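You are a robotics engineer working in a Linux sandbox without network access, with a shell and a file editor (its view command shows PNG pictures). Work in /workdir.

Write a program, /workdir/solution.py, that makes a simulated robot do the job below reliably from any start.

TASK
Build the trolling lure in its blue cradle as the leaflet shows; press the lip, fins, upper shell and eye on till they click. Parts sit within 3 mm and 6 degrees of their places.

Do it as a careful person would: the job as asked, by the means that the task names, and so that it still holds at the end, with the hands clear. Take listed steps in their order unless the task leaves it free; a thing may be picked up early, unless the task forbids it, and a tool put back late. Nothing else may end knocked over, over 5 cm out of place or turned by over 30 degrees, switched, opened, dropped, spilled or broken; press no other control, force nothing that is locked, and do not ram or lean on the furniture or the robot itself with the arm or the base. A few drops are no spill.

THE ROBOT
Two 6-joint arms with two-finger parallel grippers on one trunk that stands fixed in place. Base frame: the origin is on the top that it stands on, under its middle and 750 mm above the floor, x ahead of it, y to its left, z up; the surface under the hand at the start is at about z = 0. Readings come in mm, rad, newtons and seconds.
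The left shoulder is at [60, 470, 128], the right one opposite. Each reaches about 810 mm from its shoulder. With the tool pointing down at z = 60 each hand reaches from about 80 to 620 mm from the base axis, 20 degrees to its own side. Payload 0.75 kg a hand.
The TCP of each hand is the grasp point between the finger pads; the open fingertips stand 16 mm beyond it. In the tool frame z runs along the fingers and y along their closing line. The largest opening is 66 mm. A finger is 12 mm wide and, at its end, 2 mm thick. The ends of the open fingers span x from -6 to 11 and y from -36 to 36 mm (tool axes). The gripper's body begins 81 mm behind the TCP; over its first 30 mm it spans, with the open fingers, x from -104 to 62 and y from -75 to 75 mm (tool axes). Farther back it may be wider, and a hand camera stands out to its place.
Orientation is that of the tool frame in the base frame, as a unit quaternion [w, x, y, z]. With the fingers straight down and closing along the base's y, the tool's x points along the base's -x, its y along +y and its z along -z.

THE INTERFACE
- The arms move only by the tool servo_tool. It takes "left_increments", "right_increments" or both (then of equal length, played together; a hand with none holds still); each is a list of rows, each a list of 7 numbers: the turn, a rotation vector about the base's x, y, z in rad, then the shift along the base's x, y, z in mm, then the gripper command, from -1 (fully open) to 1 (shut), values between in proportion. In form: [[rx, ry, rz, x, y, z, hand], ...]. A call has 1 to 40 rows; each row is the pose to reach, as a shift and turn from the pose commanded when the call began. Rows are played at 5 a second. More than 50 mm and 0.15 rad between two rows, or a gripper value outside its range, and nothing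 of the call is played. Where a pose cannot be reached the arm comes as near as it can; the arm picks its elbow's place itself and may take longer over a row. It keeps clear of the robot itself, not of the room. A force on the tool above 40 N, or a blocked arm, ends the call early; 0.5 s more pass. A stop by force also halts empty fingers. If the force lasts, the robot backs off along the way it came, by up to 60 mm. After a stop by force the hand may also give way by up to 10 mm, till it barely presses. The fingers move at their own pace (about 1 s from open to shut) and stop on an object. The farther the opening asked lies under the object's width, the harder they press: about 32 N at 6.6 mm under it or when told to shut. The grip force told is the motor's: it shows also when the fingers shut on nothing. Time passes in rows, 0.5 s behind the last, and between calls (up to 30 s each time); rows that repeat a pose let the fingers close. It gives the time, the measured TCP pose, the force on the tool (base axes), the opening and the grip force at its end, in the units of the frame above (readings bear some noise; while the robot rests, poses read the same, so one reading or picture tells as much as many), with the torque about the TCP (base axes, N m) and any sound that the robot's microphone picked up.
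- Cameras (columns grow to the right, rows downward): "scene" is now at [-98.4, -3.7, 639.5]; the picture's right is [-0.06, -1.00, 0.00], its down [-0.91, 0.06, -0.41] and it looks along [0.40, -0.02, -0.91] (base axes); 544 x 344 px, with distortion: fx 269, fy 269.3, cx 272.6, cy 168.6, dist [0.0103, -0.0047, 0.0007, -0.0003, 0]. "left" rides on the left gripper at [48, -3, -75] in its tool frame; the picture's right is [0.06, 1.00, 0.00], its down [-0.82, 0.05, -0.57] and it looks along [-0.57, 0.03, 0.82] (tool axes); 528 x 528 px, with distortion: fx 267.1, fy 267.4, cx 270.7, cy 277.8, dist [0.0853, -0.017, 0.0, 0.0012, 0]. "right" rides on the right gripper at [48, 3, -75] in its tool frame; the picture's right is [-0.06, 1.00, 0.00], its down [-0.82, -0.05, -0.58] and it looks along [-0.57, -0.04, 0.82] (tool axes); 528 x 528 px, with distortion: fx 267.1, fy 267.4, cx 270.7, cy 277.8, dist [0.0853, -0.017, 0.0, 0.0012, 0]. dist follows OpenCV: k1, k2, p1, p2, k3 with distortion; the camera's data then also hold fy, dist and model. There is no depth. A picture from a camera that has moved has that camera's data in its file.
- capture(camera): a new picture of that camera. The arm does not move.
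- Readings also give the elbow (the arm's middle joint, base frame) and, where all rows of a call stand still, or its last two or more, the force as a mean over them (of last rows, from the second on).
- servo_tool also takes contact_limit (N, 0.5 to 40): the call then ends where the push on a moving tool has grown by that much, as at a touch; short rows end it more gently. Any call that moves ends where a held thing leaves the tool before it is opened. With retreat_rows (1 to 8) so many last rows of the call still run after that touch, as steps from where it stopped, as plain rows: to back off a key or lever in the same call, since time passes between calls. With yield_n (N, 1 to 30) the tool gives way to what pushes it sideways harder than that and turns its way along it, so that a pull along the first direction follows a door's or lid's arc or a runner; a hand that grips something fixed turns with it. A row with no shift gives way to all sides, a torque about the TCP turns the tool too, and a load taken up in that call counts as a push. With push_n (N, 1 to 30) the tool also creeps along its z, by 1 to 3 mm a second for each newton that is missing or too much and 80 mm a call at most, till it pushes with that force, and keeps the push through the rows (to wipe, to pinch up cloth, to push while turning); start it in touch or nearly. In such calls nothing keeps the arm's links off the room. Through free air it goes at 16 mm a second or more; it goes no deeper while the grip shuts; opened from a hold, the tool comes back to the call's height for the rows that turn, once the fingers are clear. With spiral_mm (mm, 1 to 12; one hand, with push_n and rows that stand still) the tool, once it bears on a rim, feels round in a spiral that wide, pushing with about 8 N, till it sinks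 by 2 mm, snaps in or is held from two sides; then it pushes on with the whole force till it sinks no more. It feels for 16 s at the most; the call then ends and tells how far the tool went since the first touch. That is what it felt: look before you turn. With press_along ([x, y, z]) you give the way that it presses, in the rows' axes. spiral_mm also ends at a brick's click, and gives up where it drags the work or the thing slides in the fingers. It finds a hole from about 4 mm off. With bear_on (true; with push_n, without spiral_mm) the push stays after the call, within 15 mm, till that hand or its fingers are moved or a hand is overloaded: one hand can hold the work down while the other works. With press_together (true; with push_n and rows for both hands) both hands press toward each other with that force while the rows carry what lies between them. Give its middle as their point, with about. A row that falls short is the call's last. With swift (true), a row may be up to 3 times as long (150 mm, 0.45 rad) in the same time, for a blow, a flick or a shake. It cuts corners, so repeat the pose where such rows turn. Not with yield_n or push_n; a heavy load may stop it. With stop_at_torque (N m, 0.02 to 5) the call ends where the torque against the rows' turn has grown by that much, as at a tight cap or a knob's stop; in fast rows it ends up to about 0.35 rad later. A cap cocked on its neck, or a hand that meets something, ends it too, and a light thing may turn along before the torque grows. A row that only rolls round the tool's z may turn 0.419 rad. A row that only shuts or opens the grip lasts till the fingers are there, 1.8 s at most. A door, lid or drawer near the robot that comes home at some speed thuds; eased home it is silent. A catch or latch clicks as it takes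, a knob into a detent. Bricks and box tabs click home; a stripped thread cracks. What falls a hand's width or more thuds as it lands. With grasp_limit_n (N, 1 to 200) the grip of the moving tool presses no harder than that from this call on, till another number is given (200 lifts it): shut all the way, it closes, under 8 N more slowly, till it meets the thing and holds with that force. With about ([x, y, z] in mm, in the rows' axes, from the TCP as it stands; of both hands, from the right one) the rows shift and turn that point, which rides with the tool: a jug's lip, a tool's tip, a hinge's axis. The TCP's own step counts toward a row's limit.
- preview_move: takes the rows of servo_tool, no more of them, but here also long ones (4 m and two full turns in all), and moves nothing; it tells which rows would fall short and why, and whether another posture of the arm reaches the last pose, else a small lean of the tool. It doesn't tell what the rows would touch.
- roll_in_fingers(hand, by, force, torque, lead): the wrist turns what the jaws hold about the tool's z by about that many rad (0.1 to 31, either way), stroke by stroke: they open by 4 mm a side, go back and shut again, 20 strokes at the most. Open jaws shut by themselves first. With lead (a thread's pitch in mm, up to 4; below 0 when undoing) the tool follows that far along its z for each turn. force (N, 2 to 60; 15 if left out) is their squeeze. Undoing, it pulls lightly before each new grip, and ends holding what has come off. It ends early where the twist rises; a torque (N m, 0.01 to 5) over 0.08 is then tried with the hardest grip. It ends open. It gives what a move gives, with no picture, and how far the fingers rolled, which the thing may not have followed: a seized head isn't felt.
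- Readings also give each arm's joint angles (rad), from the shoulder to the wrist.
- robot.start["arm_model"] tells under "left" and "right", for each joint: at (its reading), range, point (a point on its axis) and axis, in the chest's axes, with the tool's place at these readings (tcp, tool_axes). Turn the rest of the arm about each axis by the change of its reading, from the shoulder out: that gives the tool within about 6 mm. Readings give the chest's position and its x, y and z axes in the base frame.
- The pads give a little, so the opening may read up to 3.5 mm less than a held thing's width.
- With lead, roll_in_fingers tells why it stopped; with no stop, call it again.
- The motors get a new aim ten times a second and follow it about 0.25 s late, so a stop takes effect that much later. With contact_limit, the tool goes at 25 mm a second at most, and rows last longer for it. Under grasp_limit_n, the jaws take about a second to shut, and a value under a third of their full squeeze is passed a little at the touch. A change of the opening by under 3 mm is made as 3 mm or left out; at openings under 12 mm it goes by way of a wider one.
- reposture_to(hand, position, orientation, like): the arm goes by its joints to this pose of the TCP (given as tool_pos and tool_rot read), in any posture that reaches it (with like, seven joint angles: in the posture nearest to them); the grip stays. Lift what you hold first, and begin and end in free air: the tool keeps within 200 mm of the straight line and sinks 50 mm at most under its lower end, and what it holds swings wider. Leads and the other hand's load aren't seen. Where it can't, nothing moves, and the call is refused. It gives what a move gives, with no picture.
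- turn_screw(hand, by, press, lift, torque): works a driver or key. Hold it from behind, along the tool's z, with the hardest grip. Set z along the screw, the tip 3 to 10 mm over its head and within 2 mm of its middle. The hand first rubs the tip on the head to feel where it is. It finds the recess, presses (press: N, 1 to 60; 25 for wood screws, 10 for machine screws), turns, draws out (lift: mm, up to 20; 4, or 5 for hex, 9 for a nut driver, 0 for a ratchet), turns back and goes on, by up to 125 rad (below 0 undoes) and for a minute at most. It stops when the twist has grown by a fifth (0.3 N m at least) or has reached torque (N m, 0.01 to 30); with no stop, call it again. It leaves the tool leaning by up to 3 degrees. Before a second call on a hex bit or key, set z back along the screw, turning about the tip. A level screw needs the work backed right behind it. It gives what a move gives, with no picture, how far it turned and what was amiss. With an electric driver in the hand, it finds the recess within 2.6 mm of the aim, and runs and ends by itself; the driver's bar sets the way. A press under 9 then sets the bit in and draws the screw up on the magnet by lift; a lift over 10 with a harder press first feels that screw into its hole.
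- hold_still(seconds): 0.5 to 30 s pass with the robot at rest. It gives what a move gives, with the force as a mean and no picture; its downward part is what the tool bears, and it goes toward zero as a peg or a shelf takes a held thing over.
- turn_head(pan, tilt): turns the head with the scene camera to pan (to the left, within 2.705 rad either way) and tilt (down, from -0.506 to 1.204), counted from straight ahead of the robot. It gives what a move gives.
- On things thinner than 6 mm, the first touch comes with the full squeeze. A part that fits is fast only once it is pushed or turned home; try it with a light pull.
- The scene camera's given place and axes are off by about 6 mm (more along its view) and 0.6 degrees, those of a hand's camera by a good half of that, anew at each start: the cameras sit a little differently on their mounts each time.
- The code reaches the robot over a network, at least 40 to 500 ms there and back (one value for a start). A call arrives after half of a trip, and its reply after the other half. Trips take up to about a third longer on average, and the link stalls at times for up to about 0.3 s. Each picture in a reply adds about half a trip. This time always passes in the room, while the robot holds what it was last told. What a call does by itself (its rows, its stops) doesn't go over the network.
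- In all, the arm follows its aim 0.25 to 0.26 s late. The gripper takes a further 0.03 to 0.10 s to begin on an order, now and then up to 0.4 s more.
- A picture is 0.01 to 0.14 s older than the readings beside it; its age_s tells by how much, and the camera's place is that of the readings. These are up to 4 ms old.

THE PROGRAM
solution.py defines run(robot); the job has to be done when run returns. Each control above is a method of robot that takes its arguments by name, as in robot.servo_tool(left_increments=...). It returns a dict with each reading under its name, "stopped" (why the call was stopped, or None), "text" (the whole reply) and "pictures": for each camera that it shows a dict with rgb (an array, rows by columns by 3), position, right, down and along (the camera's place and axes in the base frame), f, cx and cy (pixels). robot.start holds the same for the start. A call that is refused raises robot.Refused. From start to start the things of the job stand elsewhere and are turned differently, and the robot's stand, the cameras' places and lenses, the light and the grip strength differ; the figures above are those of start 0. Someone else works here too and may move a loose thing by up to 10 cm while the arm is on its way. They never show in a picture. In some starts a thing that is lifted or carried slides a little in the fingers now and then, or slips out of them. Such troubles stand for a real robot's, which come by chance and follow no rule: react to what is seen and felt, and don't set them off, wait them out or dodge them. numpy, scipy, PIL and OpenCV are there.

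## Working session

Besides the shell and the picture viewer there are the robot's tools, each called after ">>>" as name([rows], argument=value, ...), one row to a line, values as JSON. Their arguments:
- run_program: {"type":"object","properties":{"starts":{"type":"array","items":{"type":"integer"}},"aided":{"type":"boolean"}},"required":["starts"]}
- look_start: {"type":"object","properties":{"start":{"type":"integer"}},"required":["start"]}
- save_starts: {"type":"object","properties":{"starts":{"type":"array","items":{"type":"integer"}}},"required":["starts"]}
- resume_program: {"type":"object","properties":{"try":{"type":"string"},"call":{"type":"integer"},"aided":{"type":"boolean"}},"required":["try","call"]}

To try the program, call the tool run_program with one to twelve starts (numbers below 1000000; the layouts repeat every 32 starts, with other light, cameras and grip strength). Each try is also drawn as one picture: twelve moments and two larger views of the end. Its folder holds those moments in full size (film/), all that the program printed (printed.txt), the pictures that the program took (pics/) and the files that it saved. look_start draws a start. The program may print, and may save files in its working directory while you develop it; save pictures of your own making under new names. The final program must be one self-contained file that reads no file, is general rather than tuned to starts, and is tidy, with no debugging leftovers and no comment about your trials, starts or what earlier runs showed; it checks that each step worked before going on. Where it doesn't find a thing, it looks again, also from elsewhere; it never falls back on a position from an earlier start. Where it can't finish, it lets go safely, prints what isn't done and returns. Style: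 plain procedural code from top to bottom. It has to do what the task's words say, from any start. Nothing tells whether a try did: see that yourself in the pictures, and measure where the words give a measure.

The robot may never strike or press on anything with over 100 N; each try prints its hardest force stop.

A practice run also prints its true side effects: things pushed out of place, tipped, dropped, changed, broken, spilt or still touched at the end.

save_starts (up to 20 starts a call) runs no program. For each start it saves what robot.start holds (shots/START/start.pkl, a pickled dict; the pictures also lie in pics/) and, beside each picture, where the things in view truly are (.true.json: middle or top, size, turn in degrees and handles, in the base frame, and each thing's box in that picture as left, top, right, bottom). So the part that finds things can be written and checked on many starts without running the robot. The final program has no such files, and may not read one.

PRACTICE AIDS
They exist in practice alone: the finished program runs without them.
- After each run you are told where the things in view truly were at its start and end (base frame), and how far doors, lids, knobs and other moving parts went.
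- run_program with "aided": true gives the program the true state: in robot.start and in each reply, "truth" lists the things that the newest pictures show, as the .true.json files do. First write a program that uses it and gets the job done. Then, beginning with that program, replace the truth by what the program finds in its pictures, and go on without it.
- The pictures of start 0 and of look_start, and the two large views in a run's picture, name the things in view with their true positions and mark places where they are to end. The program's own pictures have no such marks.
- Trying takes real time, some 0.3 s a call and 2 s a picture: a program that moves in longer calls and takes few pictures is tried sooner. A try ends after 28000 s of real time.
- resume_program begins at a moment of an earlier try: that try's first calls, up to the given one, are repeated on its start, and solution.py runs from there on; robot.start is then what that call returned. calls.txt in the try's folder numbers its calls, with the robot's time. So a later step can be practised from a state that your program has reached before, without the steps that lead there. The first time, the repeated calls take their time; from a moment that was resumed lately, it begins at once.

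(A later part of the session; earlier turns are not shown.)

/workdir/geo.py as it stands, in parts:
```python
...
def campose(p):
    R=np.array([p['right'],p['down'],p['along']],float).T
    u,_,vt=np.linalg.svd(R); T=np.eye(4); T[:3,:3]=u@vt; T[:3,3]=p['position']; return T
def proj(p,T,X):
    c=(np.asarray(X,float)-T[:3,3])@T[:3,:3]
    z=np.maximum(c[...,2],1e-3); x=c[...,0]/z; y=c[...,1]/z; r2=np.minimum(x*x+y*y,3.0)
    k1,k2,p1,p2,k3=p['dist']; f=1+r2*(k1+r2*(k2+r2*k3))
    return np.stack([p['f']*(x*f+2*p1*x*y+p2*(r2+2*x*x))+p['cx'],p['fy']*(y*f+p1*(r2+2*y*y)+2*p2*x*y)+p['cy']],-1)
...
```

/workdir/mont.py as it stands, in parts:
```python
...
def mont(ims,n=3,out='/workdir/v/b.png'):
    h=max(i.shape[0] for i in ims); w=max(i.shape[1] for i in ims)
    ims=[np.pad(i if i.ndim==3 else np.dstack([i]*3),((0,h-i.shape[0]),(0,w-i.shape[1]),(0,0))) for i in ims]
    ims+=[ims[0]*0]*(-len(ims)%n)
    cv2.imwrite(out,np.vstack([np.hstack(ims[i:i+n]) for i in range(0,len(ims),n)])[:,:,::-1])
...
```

>>> run_program(starts=[4,12], aided=true)

```text
start 4: the program ran to its end; ended at 416 s after 241 calls; force stops 0; side effects: none; picture: runs/005_start4/film.png
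truly, at the start (base frame, mm): lower lure shell middle [318.0, 129.0, 24.0], turned -90.0 degrees; lead ballast weight middle [300.0, 257.0, 21.0], turned 109.0 degrees; lead ballast weight middle [138.0, 299.0, 21.0], turned -150.0 degrees; brass ballast weight middle [197.0, 195.0, 20.0], turned 141.0 degrees; brass ballast weight middle [81.0, 162.0, 20.0], turned -64.0 degrees; rattle ball middle [270.0, 148.0, 16.0], turned -160.0 degrees; rattle ball middle [371.0, -59.0, 6.0], turned -145.0 degrees; hook swivel middle [240.0, 88.0, 23.0], turned -90.0 degrees; hook swivel middle [240.0, 26.0, 23.0], turned -90.0 degrees; hook swivel middle [240.0, -36.0, 23.0], turned -90.0 degrees; diving lip middle [246.0, -133.0, 31.0], turned -130.0 degrees; tail fin middle [137.0, -259.0, 14.0], turned -82.0 degrees; back fin middle [237.0, -316.0, 9.0], turned -174.0 degrees; belly fin middle [66.0, -97.0, 9.0], turned -144.0 degrees; upper lure shell middle [318.0, -140.0, 30.0], turned -90.0 degrees; lure eye middle [308.0, -289.0, 17.0], turned -43.0 degrees
truly, at the end (base frame, mm): lower lure shell middle [318.0, 129.0, 24.0], turned -90.0 degrees; lead ballast weight middle [300.0, 257.0, 21.0], turned 109.0 degrees; lead ballast weight middle [138.0, 299.0, 21.0], turned -150.0 degrees; brass ballast weight middle [197.0, 195.0, 20.0], turned 141.0 degrees; brass ballast weight middle [81.0, 162.0, 20.0], turned -64.0 degrees; rattle ball middle [203.0, 166.0, 16.0], turned 151.0 degrees; hook swivel middle [240.0, 88.0, 23.0], turned -90.0 degrees; hook swivel middle [240.0, 26.0, 23.0], turned -90.0 degrees; hook swivel middle [240.0, -36.0, 23.0], turned -90.0 degrees; diving lip middle [246.0, -133.0, 31.0], turned -130.0 degrees; tail fin middle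 [137.0, -259.0, 14.0], turned -82.0 degrees; back fin middle [237.0, -316.0, 9.0], turned -174.0 degrees; belly fin middle [66.0, -97.0, 9.0], turned -144.0 degrees; upper lure shell middle [318.0, -140.0, 30.0], turned -90.0 degrees; lure eye middle [308.0, -289.0, 17.0], turned -43.0 degrees; paint box middle [299.0, -690.0, 8.0], turned -175.0 degrees
261.8148453235626

start 12: the program ran to its end; ended at 361 s after 241 calls; force stops 0; side effects: none; picture: runs/005_start12/film.png
truly, at the start (base frame, mm): lower lure shell middle [418.0, 79.0, 24.0], turned -90.0 degrees; lead ballast weight middle [322.0, 280.0, 11.0], turned 21.0 degrees; lead ballast weight middle [338.0, 235.0, 21.0], turned -151.0 degrees; brass ballast weight middle [384.0, 211.0, 20.0], turned -16.0 degrees; brass ballast weight middle [294.0, 195.0, 20.0], turned 8.0 degrees; rattle ball middle [234.0, 138.0, 16.0], turned -5.0 degrees; rattle ball middle [368.0, 167.0, 16.0], turned 78.0 degrees; rattle ball middle [370.0, -32.0, 16.0], turned 28.0 degrees; hook swivel middle [340.0, 38.0, 23.0], turned -90.0 degrees; hook swivel middle [340.0, -24.0, 23.0], turned -90.0 degrees; hook swivel middle [340.0, -86.0, 23.0], turned -90.0 degrees; diving lip middle [346.0, -183.0, 31.0], turned -130.0 degrees; tail fin middle [213.0, -307.0, 24.0], turned -90.0 degrees; back fin middle [341.0, -391.0, 4.0], turned 50.0 degrees; belly fin middle [157.0, -145.0, 8.0], turned -95.0 degrees; upper lure shell middle [418.0, -190.0, 30.0], turned -90.0 degrees
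truly, at the end (base frame, mm): lower lure shell middle [418.0, 80.0, 24.0], turned -90.0 degrees; lead ballast weight middle [322.0, 280.0, 11.0], turned 21.0 degrees; lead ballast weight middle [338.0, 235.0, 21.0], turned -151.0 degrees; brass ballast weight middle [384.0, 211.0, 20.0], turned -16.0 degrees; brass ballast weight middle [294.0, 195.0, 20.0], turned 8.0 degrees; rattle ball middle [234.0, 138.0, 16.0], turned -5.0 degrees; rattle ball middle [368.0, 167.0, 16.0], turned 78.0 degrees; rattle ball middle [370.0, -32.0, 16.0], turned 28.0 degrees; hook swivel middle [340.0, 38.0, 23.0], turned -90.0 degrees; hook swivel middle [340.0, -24.0, 23.0], turned -90.0 degrees; hook swivel middle [340.0, -86.0, 23.0], turned -90.0 degrees; diving lip middle [346.0, -183.0, 31.0], turned -130.0 degrees; tail fin middle [213.0, -307.0, 24.0], turned -90.0 degrees; back fin middle [341.0, -391.0, 4.0], turned 50.0 degrees; belly fin middle [157.0, -145.0, 8.0], turned -95.0 degrees; upper lure shell middle [418.0, -190.0, 30.0], turned -90.0 degrees
232.8659222126007
```

```bash
cd /workdir; cat > an1.py <<'EOF'
from geo import *; import pickle
from scipy.optimize import least_squares
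def quat(q): return Rot.from_quat([q[1],q[2],q[3],q[0]])
J=[0,1,3,4,5,6]
def mk(st,h):
    m=st['arm_model'][h]; ch=np.array(st['chest position'])
    at=np.array(m['at'])[J]; P=np.array(m['point'])[J]+ch; A=np.array(m['axis'])[J]; A/=np.linalg.norm(A,axis=1)[:,None]
    T0=np.eye(4); T0[:3,:3]=Rot.from_matrix(np.array(m['tool_axes']).T).as_matrix(); T0[:3,3]=m['tcp']+ch
    def fk(q):
        T=np.eye(4)
        for j in range(6):
            R=Rot.from_rotvec(A[j]*(q[j]-at[j])).as_matrix(); S=np.eye(4); S[:3,:3]=R; S[:3,3]=P[j]-R@P[j]; T=T@S
        return T@T0
    def ik(p,R,q0):
        f=lambda q:(lambda T:np.r_[T[:3,3]-p,300*Rot.from_matrix(T[:3,:3]@R.T).as_rotvec()])(fk(q))
        return least_squares(f,q0).x
    return fk,ik
if __name__=='__main__':
  import sys
  L=pickle.load(open(f'runs/{sys.argv[1]}/log.pkl','rb'))
  for h in sys.argv[2:]:
    fk,ik=mk(L[0],h)
    print(h,fk(np.zeros(6)))
    for r in L[1:]:
        if (r['kind']=='move' and r['hand']==h) or r['kind']=='hold':
            q=np.array(r[h+'_joint angles'])[J]; p,R=r['cmd'][h]; qc=ik(p,R,q)
            qr=ik(np.array(r[h+'_tool_pos']),quat(r[h+'_tool_rot']).as_matrix(),q)
            print('%6.1f'%r['t'],p.round(0),'err',(r[h+'_tool_pos']-p).round(1),'fk',(fk(q)[:3,3]-r[h+'_tool_pos']).round(1),'dq',((qr-qc)*1000).round(0),'F',np.round(r[h+'_ft_force']))
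EOF
python3 an1.py 005_start4 left | cut -c1-170 | head -92
```

```text
left [[  1.     0.    -0.   119.36]
 [ -0.     1.    -0.   469.93]
 [  0.     0.     1.   928.03]
 [  0.     0.     0.     1.  ]]
   3.3 [220. 380. 250.] err [2.2 1.  7.2] fk [-0.2  0.3 -0.3] dq [-13.   3. -26.   2.  15. -11.] F [ 2. -2.  2.]
  10.8 [230. 170. 200.] err [-1.5  5.7  3.4] fk [-0.1 -0.  -0.1] dq [ -2. -18.   9.  -4.  11.  -2.] F [-2.  5. -2.]
  13.9 [200. 220.  80.] err [-1.2  2.   1.6] fk [-0.4  0.2  0. ] dq [ 2. -5. -0. -2. 14.  5.] F [ 2. -3. -1.]
  19.0 [170. 270.  80.] err [-0.6  0.5  4. ] fk [-0.3  0.3  0.1] dq [ 19.   4. -19. -24.  36.  32.] F [ 2. -2. -1.]
  27.3 [170. 220.  70.] err [-2.6  7.2  5.4] fk [-0.4 -0.2  0.3] dq [-17. -29.  10.  24.  29. -22.] F [-1.  4. -1.]
  32.7 [240. 140.  70.] err [-1.6  5.2  4.1] fk [-0.6  0.3 -0.2] dq [  3. -25.  19.  -7.   3.   3.] F [-1.  4. -1.]
  35.4 [318. 130.  80.] err [-2.8  4.9  5.4] fk [-0.6 -0.1 -0.1] dq [ -2. -26.  21.   1.   1. -10.] F [-4.  4.  0.]
  40.7 [318. 170.  70.] err [-2.6  1.7 -5.5] fk [-0.6  0.2  0.2] dq [ 13.  21.  -9. -23.  25.  12.] F [ 3. -5. -1.]
  49.1 [318.  70.  70.] err [-2.6  6.   1.6] fk [-0.4  0.   0.6] dq [-10. -12.  15.  19.  14. -13.] F [-3.  4. -0.]
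  54.4 [300. 130.  70.] err [-2.3  3.6 -7.3] fk [-0.2 -0.3  0.1] dq [-1. 10. 12. -2. -1. -7.] F [ 5. -4. -0.]
  59.7 [240.  70.  70.] err [-2.   5.6  2. ] fk [-0.3  0.4 -0.2] dq [  6.  -9.   7. -17.  21.  16.] F [-3.  5. -1.]
  68.0 [240.  70.  60.] err [-2.3  4.1  3.8] fk [-0.2  0.5 -0.1] dq [ -7. -14.   9.  20.  13. -15.] F [-2.  4. -0.]
  73.1 [170.  70.  80.] err [-0.6  1.3 -6.2] fk [-0.1 -0.3  0.1] dq [ 2. 15.  0. -3.  3.  1.] F [ 2. -5. -0.]
  78.3 [160.  70.  80.] err [-0.9  5.4 -5.9] fk [-0.3  0.2 -0. ] dq [ -9.  11.   6.  18.  16. -11.] F [ 1. -1. -1.]
  81.1 [160. -10.  80.] err [-2.5  6.6  1.1] fk [-0.3 -0.1  0.2] dq [ -6. -22.  34.  20.  -8. -10.] F [-2.  7. -2.]
  84.7 [160.  30.  80.] err [-2.   2.4 -9. ] fk [ 0.1 -0.4  1. ] dq [  0.  18.   4.   7.   3. -10.] F [ 1. -6. -1.]
  88.3 [170. -50.  90.] err [-0.4  5.2  2. ] fk [ 0.3 -0.3  0.4] dq [  1. -25.  37.  -6. -14.  -4.] F [-1.  6. -0.]
  93.4 [160.  70.  80.] err [-2.3  2.4 -5.2] fk [-0.5  0.2 -0. ] dq [ 13.  26. -20. -20.  40.  14.] F [ 1. -4.  1.]
  96.0 [160.   0.  80.] err [-2.6  6.7  2. ] fk [-0.5  0.2 -0. ] dq [ 10.  -8.   7. -19.  28.  13.] F [-1.  6. -0.]
  98.1 [140.  10.  80.] err [16.9 -4.   2.2] fk [-0.3  0.3  0.6] dq [  -27.    38.   -69.   -16.    56. -2004.] F [-1.  5. -1.]
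  99.8 [240. 250. 150.] err [ -79.8 -242.3  -68.8] fk [-0.6 -0.1 -0.2] dq [  476.   687.  -681.    -8.    22. -2536.] F [ 1. -4.  1.]
 101.7 [170.  50. 100.] err [ -9.9 -42.  -19.2] fk [-0.6  0.1 -0.4] dq [  47.  164. -194.  -10.   58. 1747.] F [-1. -0.  1.]
 103.6 [171.  50. 100.] err [ -9.3 -41.6 -19.2] fk [ 0.1  0.2 -0.4] dq [  45.  163. -193.  -10.   58. 1748.] F [-1.  0. -1.]
 105.0 [172.  50. 100.] err [ -9.7 -41.6 -19.2] fk [-0.3 -0.3  0.2] dq [  45.  163. -193.   -7.   58. 1747.] F [-1.  3. -1.]
 106.3 [173.  50. 100.] err [ -9.6 -41.4 -19.2] fk [-0.1 -0.2  0.2] dq [  45.  162. -192.   -7.   58. 1749.] F [ 0.  4. -0.]
 107.7 [174.  50. 100.] err [ -9.4 -41.6 -19.1] fk [-0.3 -0.1  0.4] dq [  45.  163. -193.   -7.   59. 1749.] F [-1.  3. -1.]
 109.1 [176.  50. 100.] err [ -9.9 -41.1 -18.6] fk [0.  0.1 0.5] dq [  46.  160. -191.   -7.   59. 1750.] F [-1.  5. -1.]
 110.4 [178.  50. 100.] err [ -9.2 -40.8 -18.2] fk [-0.3  0.  -0.3] dq [  45.  159. -191.   -7.   60. 1749.] F [-1.  5. -2.]
 112.3 [177.  50. 100.] err [ -8.  -41.2 -17.9] fk [-0.4 -0.1 -0.1] dq [  42.  161. -195.   -7.   62. 1747.] F [-2.  5. -1.]
 113.6 [176.  50. 100.] err [ -6.7 -41.5 -17.6] fk [ 0.3  0.1 -0.1] dq [  40.  161. -196.   -7.   60. 1744.] F [-0.  3.  0.]
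 114.9 [175.  50. 100.] err [ -5.8 -41.7 -17.6] fk [ 0.4  0.3 -0.1] dq [  38.  162. -198.   -7.   61. 1742.] F [-1.  2. -0.]
 116.3 [174.  50. 100.] err [ -5.4 -41.8 -17.4] fk [ 0.1  0.2 -0.3] dq [  37.  163. -199.   -7.   62. 1741.] F [-0.  0. -0.]
 117.6 [172.  50. 100.] err [ -6.2 -42.4 -17.6] fk [-0.7 -0.  -0.1] dq [  38.  165. -201.   -7.   62. 1742.] F [-1.  2. -1.]
 119.0 [170.  50. 100.] err [ -6.2 -42.8 -17.6] fk [-0.6 -0.1 -0.1] dq [  38.  166. -203.   -6.   63. 1742.] F [ 1. -0.  1.]
 120.3 [167.  50. 100.] err [ -6.1 -43.4 -17.8] fk [0.  0.  0.1] dq [  38.  168. -206.   -6.   63. 1742.] F [ 0. -2.  1.]
 121.7 [164.  50. 100.] err [ -5.5 -43.2 -18.4] fk [-0.1  0.2 -0.1] dq [  35.  172. -210.   -5.   68. 1734.] F [0. 1. 0.]
 123.0 [160.  50. 100.] err [ -4.  -43.6 -19.1] fk [-0.4 -0.   0.6] dq [  28.  176. -214.    3.   69. 1725.] F [ 1. -2.  1.]
 124.2 [156.  50. 100.] err [ -0.1 -43.4 -19.3] fk [-0.4  0.3  0.2] dq [  19.  178. -217.    3.   69. 1716.] F [ 1. -3.  0.]
 126.2 [162.  50. 100.] err [ -2.8 -42.3 -19.4] fk [-0.5 -0.1  0.3] dq [  25.  174. -209.    4.   68. 1721.] F [-0.  1. -0.]
 127.5 [168.  50. 100.] err [ -3.5 -40.2 -19.1] fk [-0.4 -0.3  0.1] dq [  26.  169. -203.    5.   71. 1719.] F [-1.  5. -2.]
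 128.8 [170.  50. 100.] err [ -2.8 -40.6 -19.1] fk [0.2 0.  0.1] dq [  26.  168. -201.    4.   66. 1720.] F [-0.  1. -0.]
 130.1 [170.  51. 100.] err [ -2.6 -41.8 -19.1] fk [0.  0.2 0.1] dq [  27.  171. -205.    3.   66. 1721.] F [-0.  2.  1.]
 131.4 [170.  52. 100.] err [ -2.7 -42.3 -21. ] fk [ 0.1 -0.2  0.6] dq [  27.  174. -204.    3.   61. 1722.] F [ 1. -4.  1.]
 132.7 [170.  53. 100.] err [ -2.7 -43.  -21.3] fk [-0.   0.   0.3] dq [  27.  177. -208.    4.   63. 1721.] F [ 0. -3.  2.]
 134.1 [170.  54. 100.] err [ -3.  -43.  -22.2] fk [0.  0.1 0.1] dq [  28.  180. -208.    3.   64. 1721.] F [ 1. -4.  1.]
 135.4 [170.  56. 100.] err [ -3.  -43.6 -23.6] fk [-0.3  0.2  0.1] dq [  29.  187. -215.    3.   71. 1722.] F [ 1. -5.  0.]
 136.7 [170.  58. 100.] err [ -3.  -43.4 -25.8] fk [-0.4  0.3 -0. ] dq [  29.  191. -212.    3.   67. 1722.] F [ 1. -7.  1.]
 138.6 [170.  57. 100.] err [ -3.  -42.1 -25.8] fk [-0.4 -0.  -0. ] dq [  28.  187. -206.    3.   64. 1721.] F [ 0. -3. -0.]
 140.0 [170.  56. 100.] err [ -2.9 -41.1 -25.6] fk [-0.4 -0.4 -0.2] dq [  27.  183. -201.    3.   64. 1721.] F [ 1.  0. -1.]
 141.4 [170.  55. 100.] err [ -2.8 -40.2 -25.4] fk [-0.4 -0.4  0.5] dq [  27.  181. -198.    3.   63. 1720.] F [-0. -1. -1.]
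 142.7 [170.  54. 100.] err [ -2.7 -39.3 -25. ] fk [-0.6  0.1  0.1] dq [  26.  178. -195.    3.   63. 1719.] F [-0.  2. -2.]
 144.1 [170.  52. 100.] err [ -2.3 -39.8 -22.2] fk [-0.4 -0.2  0.7] dq [  25.  172. -196.    3.   63. 1718.] F [-1.  4. -1.]
 145.3 [170.  50. 100.] err [ -1.7 -39.9 -19.5] fk [-0.6  0.1  0.5] dq [  24.  166. -196.    2.   62. 1717.] F [-1.  5. -1.]
 146.7 [170.  47. 100.] err [ -1.  -40.2 -16.5] fk [-0.4 -0.1  0.5] dq [  23.  162. -202.    2.   67. 1716.] F [-2.  6. -1.]
 148.1 [170.  44. 100.] err [ -0.6 -40.3 -16.1] fk [-0.1  0.1  0.3] dq [  21.  163. -206.    2.   70. 1715.] F [-1.  7. -1.]
 149.4 [170.  40. 100.] err [ -0.6 -41.  -17. ] fk [-0.5  0.2  0.2] dq [  21.  167. -212.    2.   71. 1715.] F [-2.  6. -2.]
 150.8 [170.  36. 100.] err [ -1.1 -40.6 -16.5] fk [-0.2  0.3 -0.2] dq [  22.  166. -214.    2.   74. 1715.] F [-1.  6. -1.]
 152.7 [170.  42. 100.] err [ -1.8 -43.7 -21. ] fk [-0.2  0.2  0.3] dq [  25.  185. -227.    3.   78. 1718.] F [ 2. -6.  1.]
 154.0 [170.  48. 100.] err [ -2.7 -43.2 -29.8] fk [-0.8  0.1 -0.2] dq [  28.  203. -223.    2.   74. 1721.] F [ 2. -6. -0.]
 155.3 [170.  50. 100.] err [ -2.9 -42.8 -29.7] fk [-0.2  0.1  0. ] dq [  28.  201. -219.    2.   72. 1722.] F [ 2. -7. -0.]
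 156.7 [170.  50. 101.] err [ -2.7 -41.8 -30.6] fk [-0.5 -0.4  0.3] dq [  27.  198. -212.    2.   67. 1721.] F [ 1. -7. -0.]
 158.0 [170.  50. 102.] err [ -2.6 -41.9 -30.6] fk [0.3 0.1 0.2] dq [  27.  197. -209.    2.   63. 1720.] F [ 2. -7.  0.]
 159.4 [170.  50. 103.] err [ -2.5 -41.6 -31.5] fk [ 0.1  0.4 -0.4] dq [  26.  197. -206.    2.   60. 1720.] F [ 0. -3. -2.]
 160.8 [170.  50. 104.] err [ -2.7 -40.3 -32. ] fk [-0.   0.3  0.1] dq [  27.  197. -203.    1.   63. 1720.] F [ 0. -1. -2.]
 162.2 [170.  50. 106.] err [ -2.8 -39.8 -33. ] fk [ 0.1 -0.3  0.6] dq [  26.  197. -200.    2.   61. 1720.] F [-0. -1. -2.]
 163.5 [170.  50. 108.] err [ -2.9 -39.2 -34.3] fk [ 0.1  0.5 -0. ] dq [  26.  200. -200.    1.   64. 1720.] F [-0.  1. -3.]
 165.4 [170.  50. 107.] err [ -2.7 -39.5 -32.4] fk [0.  0.2 0.6] dq [  26.  197. -202.    2.   66. 1720.] F [ 1. -2. -2.]
 166.7 [170.  50. 106.] err [ -2.6 -39.7 -30.9] fk [ 0.1 -0.2  0.6] dq [  26.  195. -203.    2.   67. 1719.] F [-1. -3. -2.]
 168.1 [170.  50. 105.] err [ -2.4 -40.1 -29.7] fk [-0.  -0.2  0.4] dq [  25.  195. -208.    2.   71. 1719.] F [-0. -2. -1.]
 169.3 [170.  50. 104.] err [ -2.3 -40.8 -28.3] fk [ 0.  -0.1  0.5] dq [  26.  191. -207.    2.   67. 1719.] F [ 1. -4.  0.]
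 170.7 [170.  50. 102.] err [ -2.  -41.9 -26.2] fk [-0.1  0.   0.3] dq [  26.  190. -212.    1.   69. 1720.] F [ 1. -4.  0.]
 172.0 [170.  50. 100.] err [ -2.  -42.1 -25.6] fk [-0.   0.1 -0.3] dq [  26.  188. -212.    2.   68. 1719.] F [-0. -4.  1.]
 173.3 [170.  50.  97.] err [ -2.  -42.3 -24. ] fk [-0.1  0.5  0.3] dq [  26.  184. -211.    1.   67. 1720.] F [ 1. -5.  1.]
 174.7 [170.  50.  94.] err [ -1.9 -42.9 -21.8] fk [-0.   0.4  0.2] dq [  27.  180. -214.    0.   68. 1722.] F [ 0. -4.  1.]
 176.0 [170.  50.  90.] err [ -1.8 -43.4 -19.9] fk [-0.1  0.7  0.3] dq [  27.  177. -215.   -0.   69. 1722.] F [ 1. -3.  1.]
 177.3 [170.  50.  86.] err [ -1.9 -42.8 -18.5] fk [-0.   0.4  0.3] dq [  26.  170. -210.    2.   67. 1719.] F [ 1. -3.  1.]
 179.3 [170.  50.  92.] err [ -2.5 -40.4 -24.4] fk [ 0.1 -0.1  0.2] dq [  26.  177. -200.    1.   62. 1720.] F [ 0.  2. -1.]
 180.6 [170.  50.  98.] err [ -3.  -39.3 -28. ] fk [ 0.2  0.7 -0. ] dq [  27.  184. -197.    1.   63. 1721.] F [-0.  3. -2.]
 182.0 [170.  50. 100.] err [ -2.8 -39.2 -29. ] fk [0.1 0.  0.1] dq [  26.  185. -195.    1.   59. 1720.] F [-0.  4. -2.]
 187.9 [170.  50. 100.] err [ -2.5 -40.5 -27.1] fk [ 0.   0.4 -0. ] dq [  26.  184. -199.    2.   60. 1720.] F [-1.  0. -1.]
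 190.4 [170.  50. 100.] err [ -2.3 -40.9 -26.5] fk [-0.   0.2 -0.1] dq [  26.  184. -203.    2.   62. 1719.] F [-0. -0. -1.]
 193.7 [170.  50. 100.] err [ -3.1 -41.1 -25.7] fk [-0.1 -0.1  0.6] dq [  26.  182. -202.    5.   61. 1719.] F [-0.  0. -1.]
 196.8 [170.  50. 100.] err [ -3.1 -40.5 -25.1] fk [ 0.1 -0.   0.1] dq [  26.  182. -204.    6.   68. 1718.] F [ 1. -1. -1.]
 199.9 [170.  50. 100.] err [ -3.  -40.8 -24.6] fk [0.  0.2 0. ] dq [  26.  182. -205.    5.   68. 1719.] F [ 1. -1. -0.]
 203.0 [170.  50. 100.] err [ -2.7 -41.1 -24.4] fk [-0.1 -0.1  0.1] dq [  26.  180. -203.    4.   63. 1719.] F [ 1. -1. -0.]
 206.7 [170.  50. 100.] err [ -2.3 -41.1 -24. ] fk [-0.1 -0.1 -0.3] dq [  26.  179. -203.    1.   63. 1720.] F [ 0. -1.  1.]
 211.7 [220. 380. 250.] err [ -1.5 -43.6 -15.7] fk [-0.2  0.1  0.4] dq [ 191.   98.  -12.   -3.  -53. 1882.] F [ 0. -1. -2.]
 392.0 [220. 380. 250.] err [ -1.7 -42.  -11.7] fk [-0.3 -0.4  0.3] dq [ 187.   85.  -17.   -4.  -50. 1881.] F [-1.  0.  0.]
```

```bash
cd /workdir; python3 -c "import matplotlib" ; cat > plot.py <<'EOF'
import numpy as np, cv2
COL=[(220,0,0),(0,140,0),(0,0,230),(200,120,0),(150,0,150),(0,150,150),(90,90,90)]
def plot(series,title='',w=400,h=280,line=True):
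    im=np.full((h,w,3),255,np.uint8)
    X=np.concatenate([s[0] for s in series]); Y=np.concatenate([s[1] for s in series])
    x0,x1,y0,y1=X.min(),X.max()+1e-9,Y.min(),Y.max()+1e-9
    f=lambda x,y:(int(40+(x-x0)/(x1-x0)*(w-50)),int(h-20-(y-y0)/(y1-y0)*(h-40)))
    for t in np.linspace(0,1,5):
        a=f(x0,y0+t*(y1-y0)); cv2.line(im,a,(w-10,a[1]),(225,225,225)); cv2.putText(im,'%.3g'%(y0+t*(y1-y0)),(0,a[1]+3),0,0.35,(0,0,0))
        a=f(x0+t*(x1-x0),y0); cv2.line(im,a,(a[0],20),(225,225,225)); cv2.putText(im,'%.3g'%(x0+t*(x1-x0)),(a[0]-14,h-5),0,0.35,(0,0,0))
    for k,(x,y) in enumerate(series):
        P=[f(a,b) for a,b in zip(x,y)]
        for i,p in enumerate(P):
            cv2.circle(im,p,2,COL[k%7],-1)
            if i and line: cv2.line(im,P[i-1],p,COL[k%7],1,cv2.LINE_AA)
    cv2.putText(im,title,(45,13),0,0.45,(0,0,0)); return im
EOF
cat > an2.py <<'EOF'
from an1 import *; from plot import *; from mont import mont
ims=[]
for run,h in (('005_start4','right'),('005_start12','right'),('005_start12','left')):
    L=pickle.load(open(f'runs/{run}/log.pkl','rb')); fk,ik=mk(L[0],h)
    i0=[i for i,r in enumerate(L) if r.get('tag')=='fr' and r['cam']==h][0]
    M=[r for r in L[i0-1:] if r['kind']=='move' and r['hand']==h][:58]
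    QC=[];QR=[]
    for r in M:
        q=np.array(r[h+'_joint angles'])[J]; p,R=r['cmd'][h]; QC.append(ik(p,R,q)); QR.append(ik(np.array(r[h+'_tool_pos']),quat(r[h+'_tool_rot']).as_matrix(),q))
    QC=np.array(QC)*1000;QR=np.array(QR)*1000
    print(run,h,(QR-QC).mean(0),(QR-QC).min(0),(QR-QC).max(0))
    for j in (0,1,2,4): ims.append(plot([(QC[:,j]-QC[0,j],QR[:,j]-QC[0,j])],f'{run} {h} j{j} read vs cmd'))
mont(ims,4)
EOF
python3 an2.py
```

```text
005_start4 right [  14.14  111.48 -112.05    0.91   32.61 1710.58] [   5.96   98.58 -123.27   -9.33   21.52 1699.34] [  33.35  141.84  -95.      5.71   38.74 1739.52]
005_start12 right [  23.27   87.33  -68.59    8.91   14.28 1963.53] [  15.19   75.    -84.72   -0.64    6.47 1950.86] [  40.36  114.    -53.8    13.75   22.7  1991.19]
005_start12 left [  31.03  117.1   -96.8    -2.32   29.47 1892.57] [  22.93   92.22 -117.98  -14.45   18.39 1882.87] [  45.41  139.52  -78.24    1.57   38.44 1916.14]Traceback (most recent call last):
  File "<string>", line 1, in <module>
    import matplotlib
ModuleNotFoundError: No module named 'matplotlib'
```

View /workdir/v/b.png

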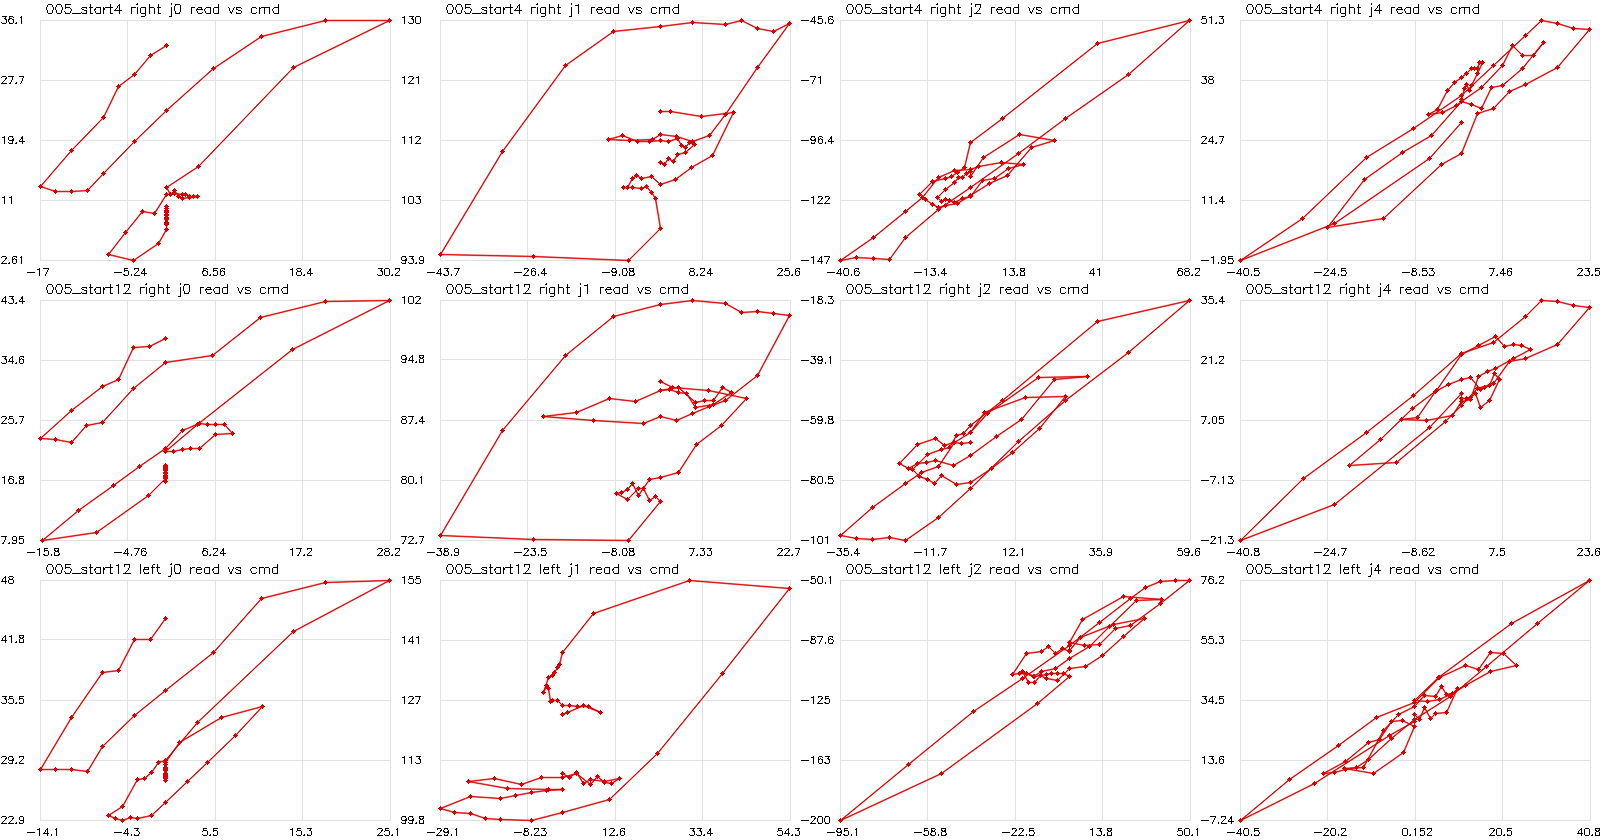

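```bash
cd /workdir
cat > ba.py <<'EOF'
from geo import *; from mont import *
import json,copy
# element: name -> (type, params)
EL={
 'w1':('rect','wood',[113,222,23,23,20]),'w2':('rect','wood',[113,172,23,23,20]),'w3':('rect','wood',[165,222,21,21,20]),'w4':('rect','wood',[165,172,21,21,20]),
 'b1':('rect','wood',[226,220,20,20,21]),'b2':('rect','wood',[226,170,20,20,21]),'b3':('rect','wood',[226,120,20,20,21]),
 's1':('rect','wood',[240,52,18,18,21]),'s2':('rect','wood',[240,-10,18,18,21]),'s3':('rect','wood',[240,-72,18,18,21]),
 'l1':('rect','wood',[246,-167,15,37,20]),'l2':('rect','wood',[246,-196,14,13,25]),'e':('rect','wood',[248,-277,12,12,18]),
 'f1':('rect','wood',[196,-307,15,15,22]),'f2':('rect','wood',[174,-303,12,12,18]),'f3':('rect','wood',[164,-236,12,12,18]),'f4':('rect','wood',[146,-244,15,15,22]),
 'f5':('rect','wood',[115,-284,12,12,18]),'f6':('rect','wood',[115,-310,15,15,22]),
 'plate':('rect','blue',[149,-45,84,244,18]),'mat':('rect','mat',[218,-46,290,620,10]),
 'n':('rect','white',[150,66,12,6,36]),'t':('rect','white',[150,-155,12,6,36]),
 'r1a':('rect','white',[123,33,7,8,36]),'r1b':('rect','white',[176,33,7,8,36]),'r2a':('rect','white',[119,-21,7,8,36]),'r2b':('rect','white',[180,-21,7,8,36]),
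 'r3a':('rect','white',[123,-81,7,8,36]),'r3b':('rect','white',[176,-81,7,8,36]),'r4a':('rect','white',[132,-134,7,8,36]),'r4b':('rect','white',[168,-134,7,8,36]),
}
def samples(t,q,n=None):
    if t=='rect':
        cx,cy,sx,sy,z=q; P=[];O=[]
        for ax,sg in ((0,1),(0,-1),(1,1),(1,-1)):
            L=(sy,sx)[ax]; k=n[1-ax]
            u=np.linspace(-1,1,k)*(L/2-min(2.0,L/4)); p=np.zeros((k,3))+[cx,cy,z]; p[:,ax]+=sg*(sx,sy)[ax]/2; p[:,1-ax]+=u
            o=np.zeros((k,3)); o[:,ax]=sg; P.append(p); O.append(o)
        return np.vstack(P),np.vstack(O)
    if t=='circ':
        cx,cy,r,z=q; a=np.arange(n[0])*2*np.pi/n[0]; O=np.c_[np.cos(a),np.sin(a),0*a]
        return O*r+[cx,cy,z],O
    if t=='line':   # x0,y0,x1,y1,z
        u=np.linspace(0,1,n[0])[:,None]; P=np.r_[q[0],q[1],q[4]]*(1-u)+np.r_[q[2],q[3],q[4]]*u
        d=np.array([q[3]-q[1],q[0]-q[2],0.]); return P,np.tile(d/np.linalg.norm(d),(n[0],1))
def counts(t,q):
    if t=='rect': return [int(max(3,min(q[2]/3,q[2]/8+6))),int(max(3,min(q[3]/3,q[3]/8+6)))]
    if t=='circ': return [16]
    return [int(max(3,np.hypot(q[2]-q[0],q[3]-q[1])/10))]
CH={'wood':0,'blue':1,'white':2,'mat':3,'hole':3,'grid':4,'lum':2}
def chans(rgb,coarse):
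    f=rgb.astype(np.float32); R,G,B=f[...,0],f[...,1],f[...,2]; Y=(R+G+B)/3
    if coarse: return [R-B,B-R,Y*0.5,-Y*0.5,Y*0]
    return [(R+G)/2,B-0.3*R,Y,-Y,Y]
def fingermask(rgb):
    m=np.zeros(rgb.shape[:2],np.uint8)
    cv2.fillPoly(m,[np.array([(0,275),(170,205),(215,210),(210,270),(110,528),(0,528)]),np.array([(528,275),(370,205),(340,210),(345,270),(440,528),(528,528)])],1)
    return m
def frame(p,T,P,O):
    uv=proj(p,T,P); t=proj(p,T,P+0.2*np.cross([0,0,1],O))-uv; o=proj(p,T,P+0.2*O)-uv
    n=np.c_[t[:,1],-t[:,0]]; n/=np.linalg.norm(n,axis=1)[:,None]+1e-9; n*=np.sign((n*o).sum(1))[:,None]
    return uv,n
def step(T,d):
    S=np.eye(4); S[:3,:3]=Rot.from_rotvec(d[:3]).as_matrix(); S[:3,3]=d[3:]; return T@S
def inside(p,T,P,uv,mask,m=6):
    ok=(uv[:,0]>m)&(uv[:,0]<528-m)&(uv[:,1]>m)&(uv[:,1]<528-m)&(((P-T[:3,3])@T[:3,2])>30)
    ij=np.clip(uv,0,527).astype(int); return ok&(mask[ij[:,1],ij[:,0]]==0)
def measure(p,T,P,O,K,C,mask,R):
    uv,n=frame(p,T,P,O); ok=inside(p,T,P,uv,mask); s=np.arange(-R-2,R+2.01,0.5)
    off=np.zeros(len(P)); w=np.zeros(len(P)); tg=np.c_[n[:,1],-n[:,0]]
    for k in range(5):
        i=np.flatnonzero(ok&(K==k))
        if not len(i): continue
        al=(-6,-4,-2,0,2,4,6) if k==4 else (-1,0,1)
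        pr=np.mean([cv2.remap(C[k],*[(uv[i,a,None]+s*n[i,a,None]+b*tg[i,a,None]).astype(np.float32) for a in (0,1)],cv2.INTER_LINEAR) for b in al],0)
        g=(pr[:,4:-4]-(pr[:,:-8]+pr[:,8:])/2) if k==4 else (pr[:,2:-6]-pr[:,6:-2]); ss=s[4:-4]
        pk=(g[:,1:-1]>=g[:,:-2])&(g[:,1:-1]>=g[:,2:]); sc=np.where(pk,g[:,1:-1],0)*np.exp(-0.5*(ss[1:-1]/(0.7*R))**2)
        j=sc.argmax(1)+1; r=np.arange(len(i)); a,b,c=g[r,j-1],g[r,j],g[r,j+1]
        off[i]=ss[j]+0.5*np.clip(0.5*(a-c)/np.minimum(a-2*b+c,-1e-6),-1,1)
        w[i]=np.clip((b-1)/6,0,0.5)*(b<25) if k==4 else np.clip((b-4)/15,0,1)
        w[i]*=sc.max(1)>0
    return uv+n*off[:,None],n,w,ok
def refine(p,T,T0,P,O,K,C,mask,Rs):
    for R in Rs:
        q,n,w,ok=measure(p,T,P,O,K,C,mask,R); i=w>0
        for it in range(3):
            f=lambda T:((proj(p,T,P[i])-q[i])*n[i]).sum(1); r=f(T)
            Jc=np.array([(f(step(T,e*np.eye(6)[a]))-r)/e for a,e in enumerate([1e-4]*3+[1e-2]*3)]).T
            W=w[i]/(1+(r/(0.25*R))**2)**2
            D=np.linalg.inv(T0)@T; d0=np.r_[Rot.from_matrix(D[:3,:3]).as_rotvec(),D[:3,3]]; Pr=np.diag(1/np.array([.06]*3+[8]*3)**2)*R
            T=step(T,-np.linalg.solve(Jc.T@(Jc*W[:,None])+Pr,Jc.T@(W*r)+Pr@d0))
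    return T,(w[i]/(1+(r/0.7)**2)).sum(),ok.sum()
def coarse(p,T,P,O,K,mask,top=6):
    C=chans(p['rgb'],1); G=[]
    for c in C[:4]:
        c=cv2.GaussianBlur(c,(0,0),3); G.append(np.dstack([cv2.Sobel(c,cv2.CV_32F,1,0),cv2.Sobel(c,cv2.CV_32F,0,1)])*(1-mask[...,None]))
    G=np.array(G); uv,n=frame(p,T,P,O); i=inside(p,T,P,uv,mask*0,-25)&(K<4); P,n,K,uv=P[i],n[i],K[i],uv[i]
    Jr=np.array([(proj(p,step(T,np.r_[np.eye(3)[a]*.01,0,0,0]),P)-uv)/.01 for a in range(3)])
    a=np.radians(np.arange(-8,8.1,0.8)); D=np.stack(np.meshgrid(a,a,a[::2],indexing='ij'),-1).reshape(-1,3)
    U=uv+np.einsum('ka,anc->knc',D,Jr); I=np.clip(U,0,527).astype(int)
    g=-(G[K,I[...,1],I[...,0]]*n).sum(-1); sc=np.tanh(g/25).sum(1); out=[]
    for _ in range(top):
        k=sc.argmax(); out.append(step(T,np.r_[D[k],0,0,0])); sc[np.abs(D-D[k]).max(1)<0.03]=-1e9
    return out
def build(EL,N=None):
    P=[];O=[];K=[];E=[]
    for e,(name,(t,k,q)) in enumerate(EL.items()):
        a,b=samples(t,q,N[name] if N else counts(t,q)); P.append(a);O.append(b);K+=[CH[k]]*len(a);E+=[e]*len(a)
    return np.vstack(P),np.vstack(O),np.array(K),np.array(E)
def load(run):
    L=pickle.load(open(f'runs/{run}/log.pkl','rb')); o=np.array([t for t in L[0]['truth'] if t['name']=='upper lure shell'][0]['centre'])-[318,-190,30]
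    out=[]
    for r in L:
        if r['kind']=='cap' and r['cam']!='scene' and r['tag']!='g':
            p=r['pictures'][r['cam']]; T=campose(p); T[:3,3]-=o; out.append(dict(p=p,T0=T,r=r,run=run,o=o,h=r['cam']))
    return out
def draw(v,P,s=1):
    im=cv2.resize(v['p']['rgb'],None,fx=s,fy=s,interpolation=cv2.INTER_CUBIC)
    for u in proj(v['p'],v['T'],P):
        if (np.abs(u)<600).all(): cv2.circle(im,tuple(((u+.5)*s-.5).round().astype(int)),1 if s>1 else 0,(0,255,255),-1)
    return im
if __name__=='__main__':
    V=sum([load(r) for r in ('004_start0','004_start13','005_start4','005_start12')],[])
    P,O,K,E=build(EL)
    for v in V:
        p=v['p']; m=fingermask(p['rgb']); C=[cv2.GaussianBlur(c,(0,0),0.8) for c in chans(p['rgb'],0)]
        res=[refine(p,T,v['T0'],P,O,K,C,m,(12,8,5,3)) for T in coarse(p,v['T0'],P,O,K,m)]
        v['T'],v['sc'],v['n']=max(res,key=lambda x:x[1])
    pickle.dump(V,open('V.pkl','wb'))
    print(np.array([v['sc']/max(v['n'],1) for v in V]))
    mont([draw(v,P)[:350] for v in V[:20:2]]+[draw(v,P)[:350] for v in V[45:47]])
EOF
time python3 ba.py
```

```text
[0.44 0.43 0.42 0.66 0.97 0.97 0.35 0.42 0.4  0.41 0.45 0.52 0.5  0.39 0.86 0.55 0.51 0.35 0.41 0.38 0.5  0.47 0.44 0.38 0.32 0.62 0.47 0.35 0.34 0.33 0.4  0.47 0.48
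 0.34 0.43 0.59 0.55 0.32 0.35 0.44 0.46 0.42 0.54 0.34 0.29 0.24 0.61 0.46 0.32 0.43 0.47 0.33 0.38 0.45 0.35 0.5  0.37 0.34 0.36 0.36 0.36 0.35 0.37 0.35 0.34 0.35
 0.33 0.43 0.47 0.51 0.32 0.36 0.51 0.35 0.59 0.37 0.47 0.42 0.39 0.33 0.37 0.24 0.34 0.47 0.44 0.4  0.43 0.42 0.44 0.4  0.43 0.42 0.42 0.42 0.48 0.47 0.52 0.31 0.36
 0.28 0.58 0.44 0.34 0.46 0.41 0.29 0.3  0.32 0.19 0.26 0.36 0.35 0.4  0.39 0.4  0.38 0.37 0.37 0.33 0.37 0.37 0.41 0.44 0.44 0.32 0.33 0.4  0.34 0.46 0.34 0.42 0.46
 0.43 0.36 0.34 0.41 0.41 0.39 0.36 0.29 0.32 0.31 0.31 0.3  0.31 0.31 0.32 0.31]
real	0m25.100s
user	0m22.481s
sys	0m2.650s
```

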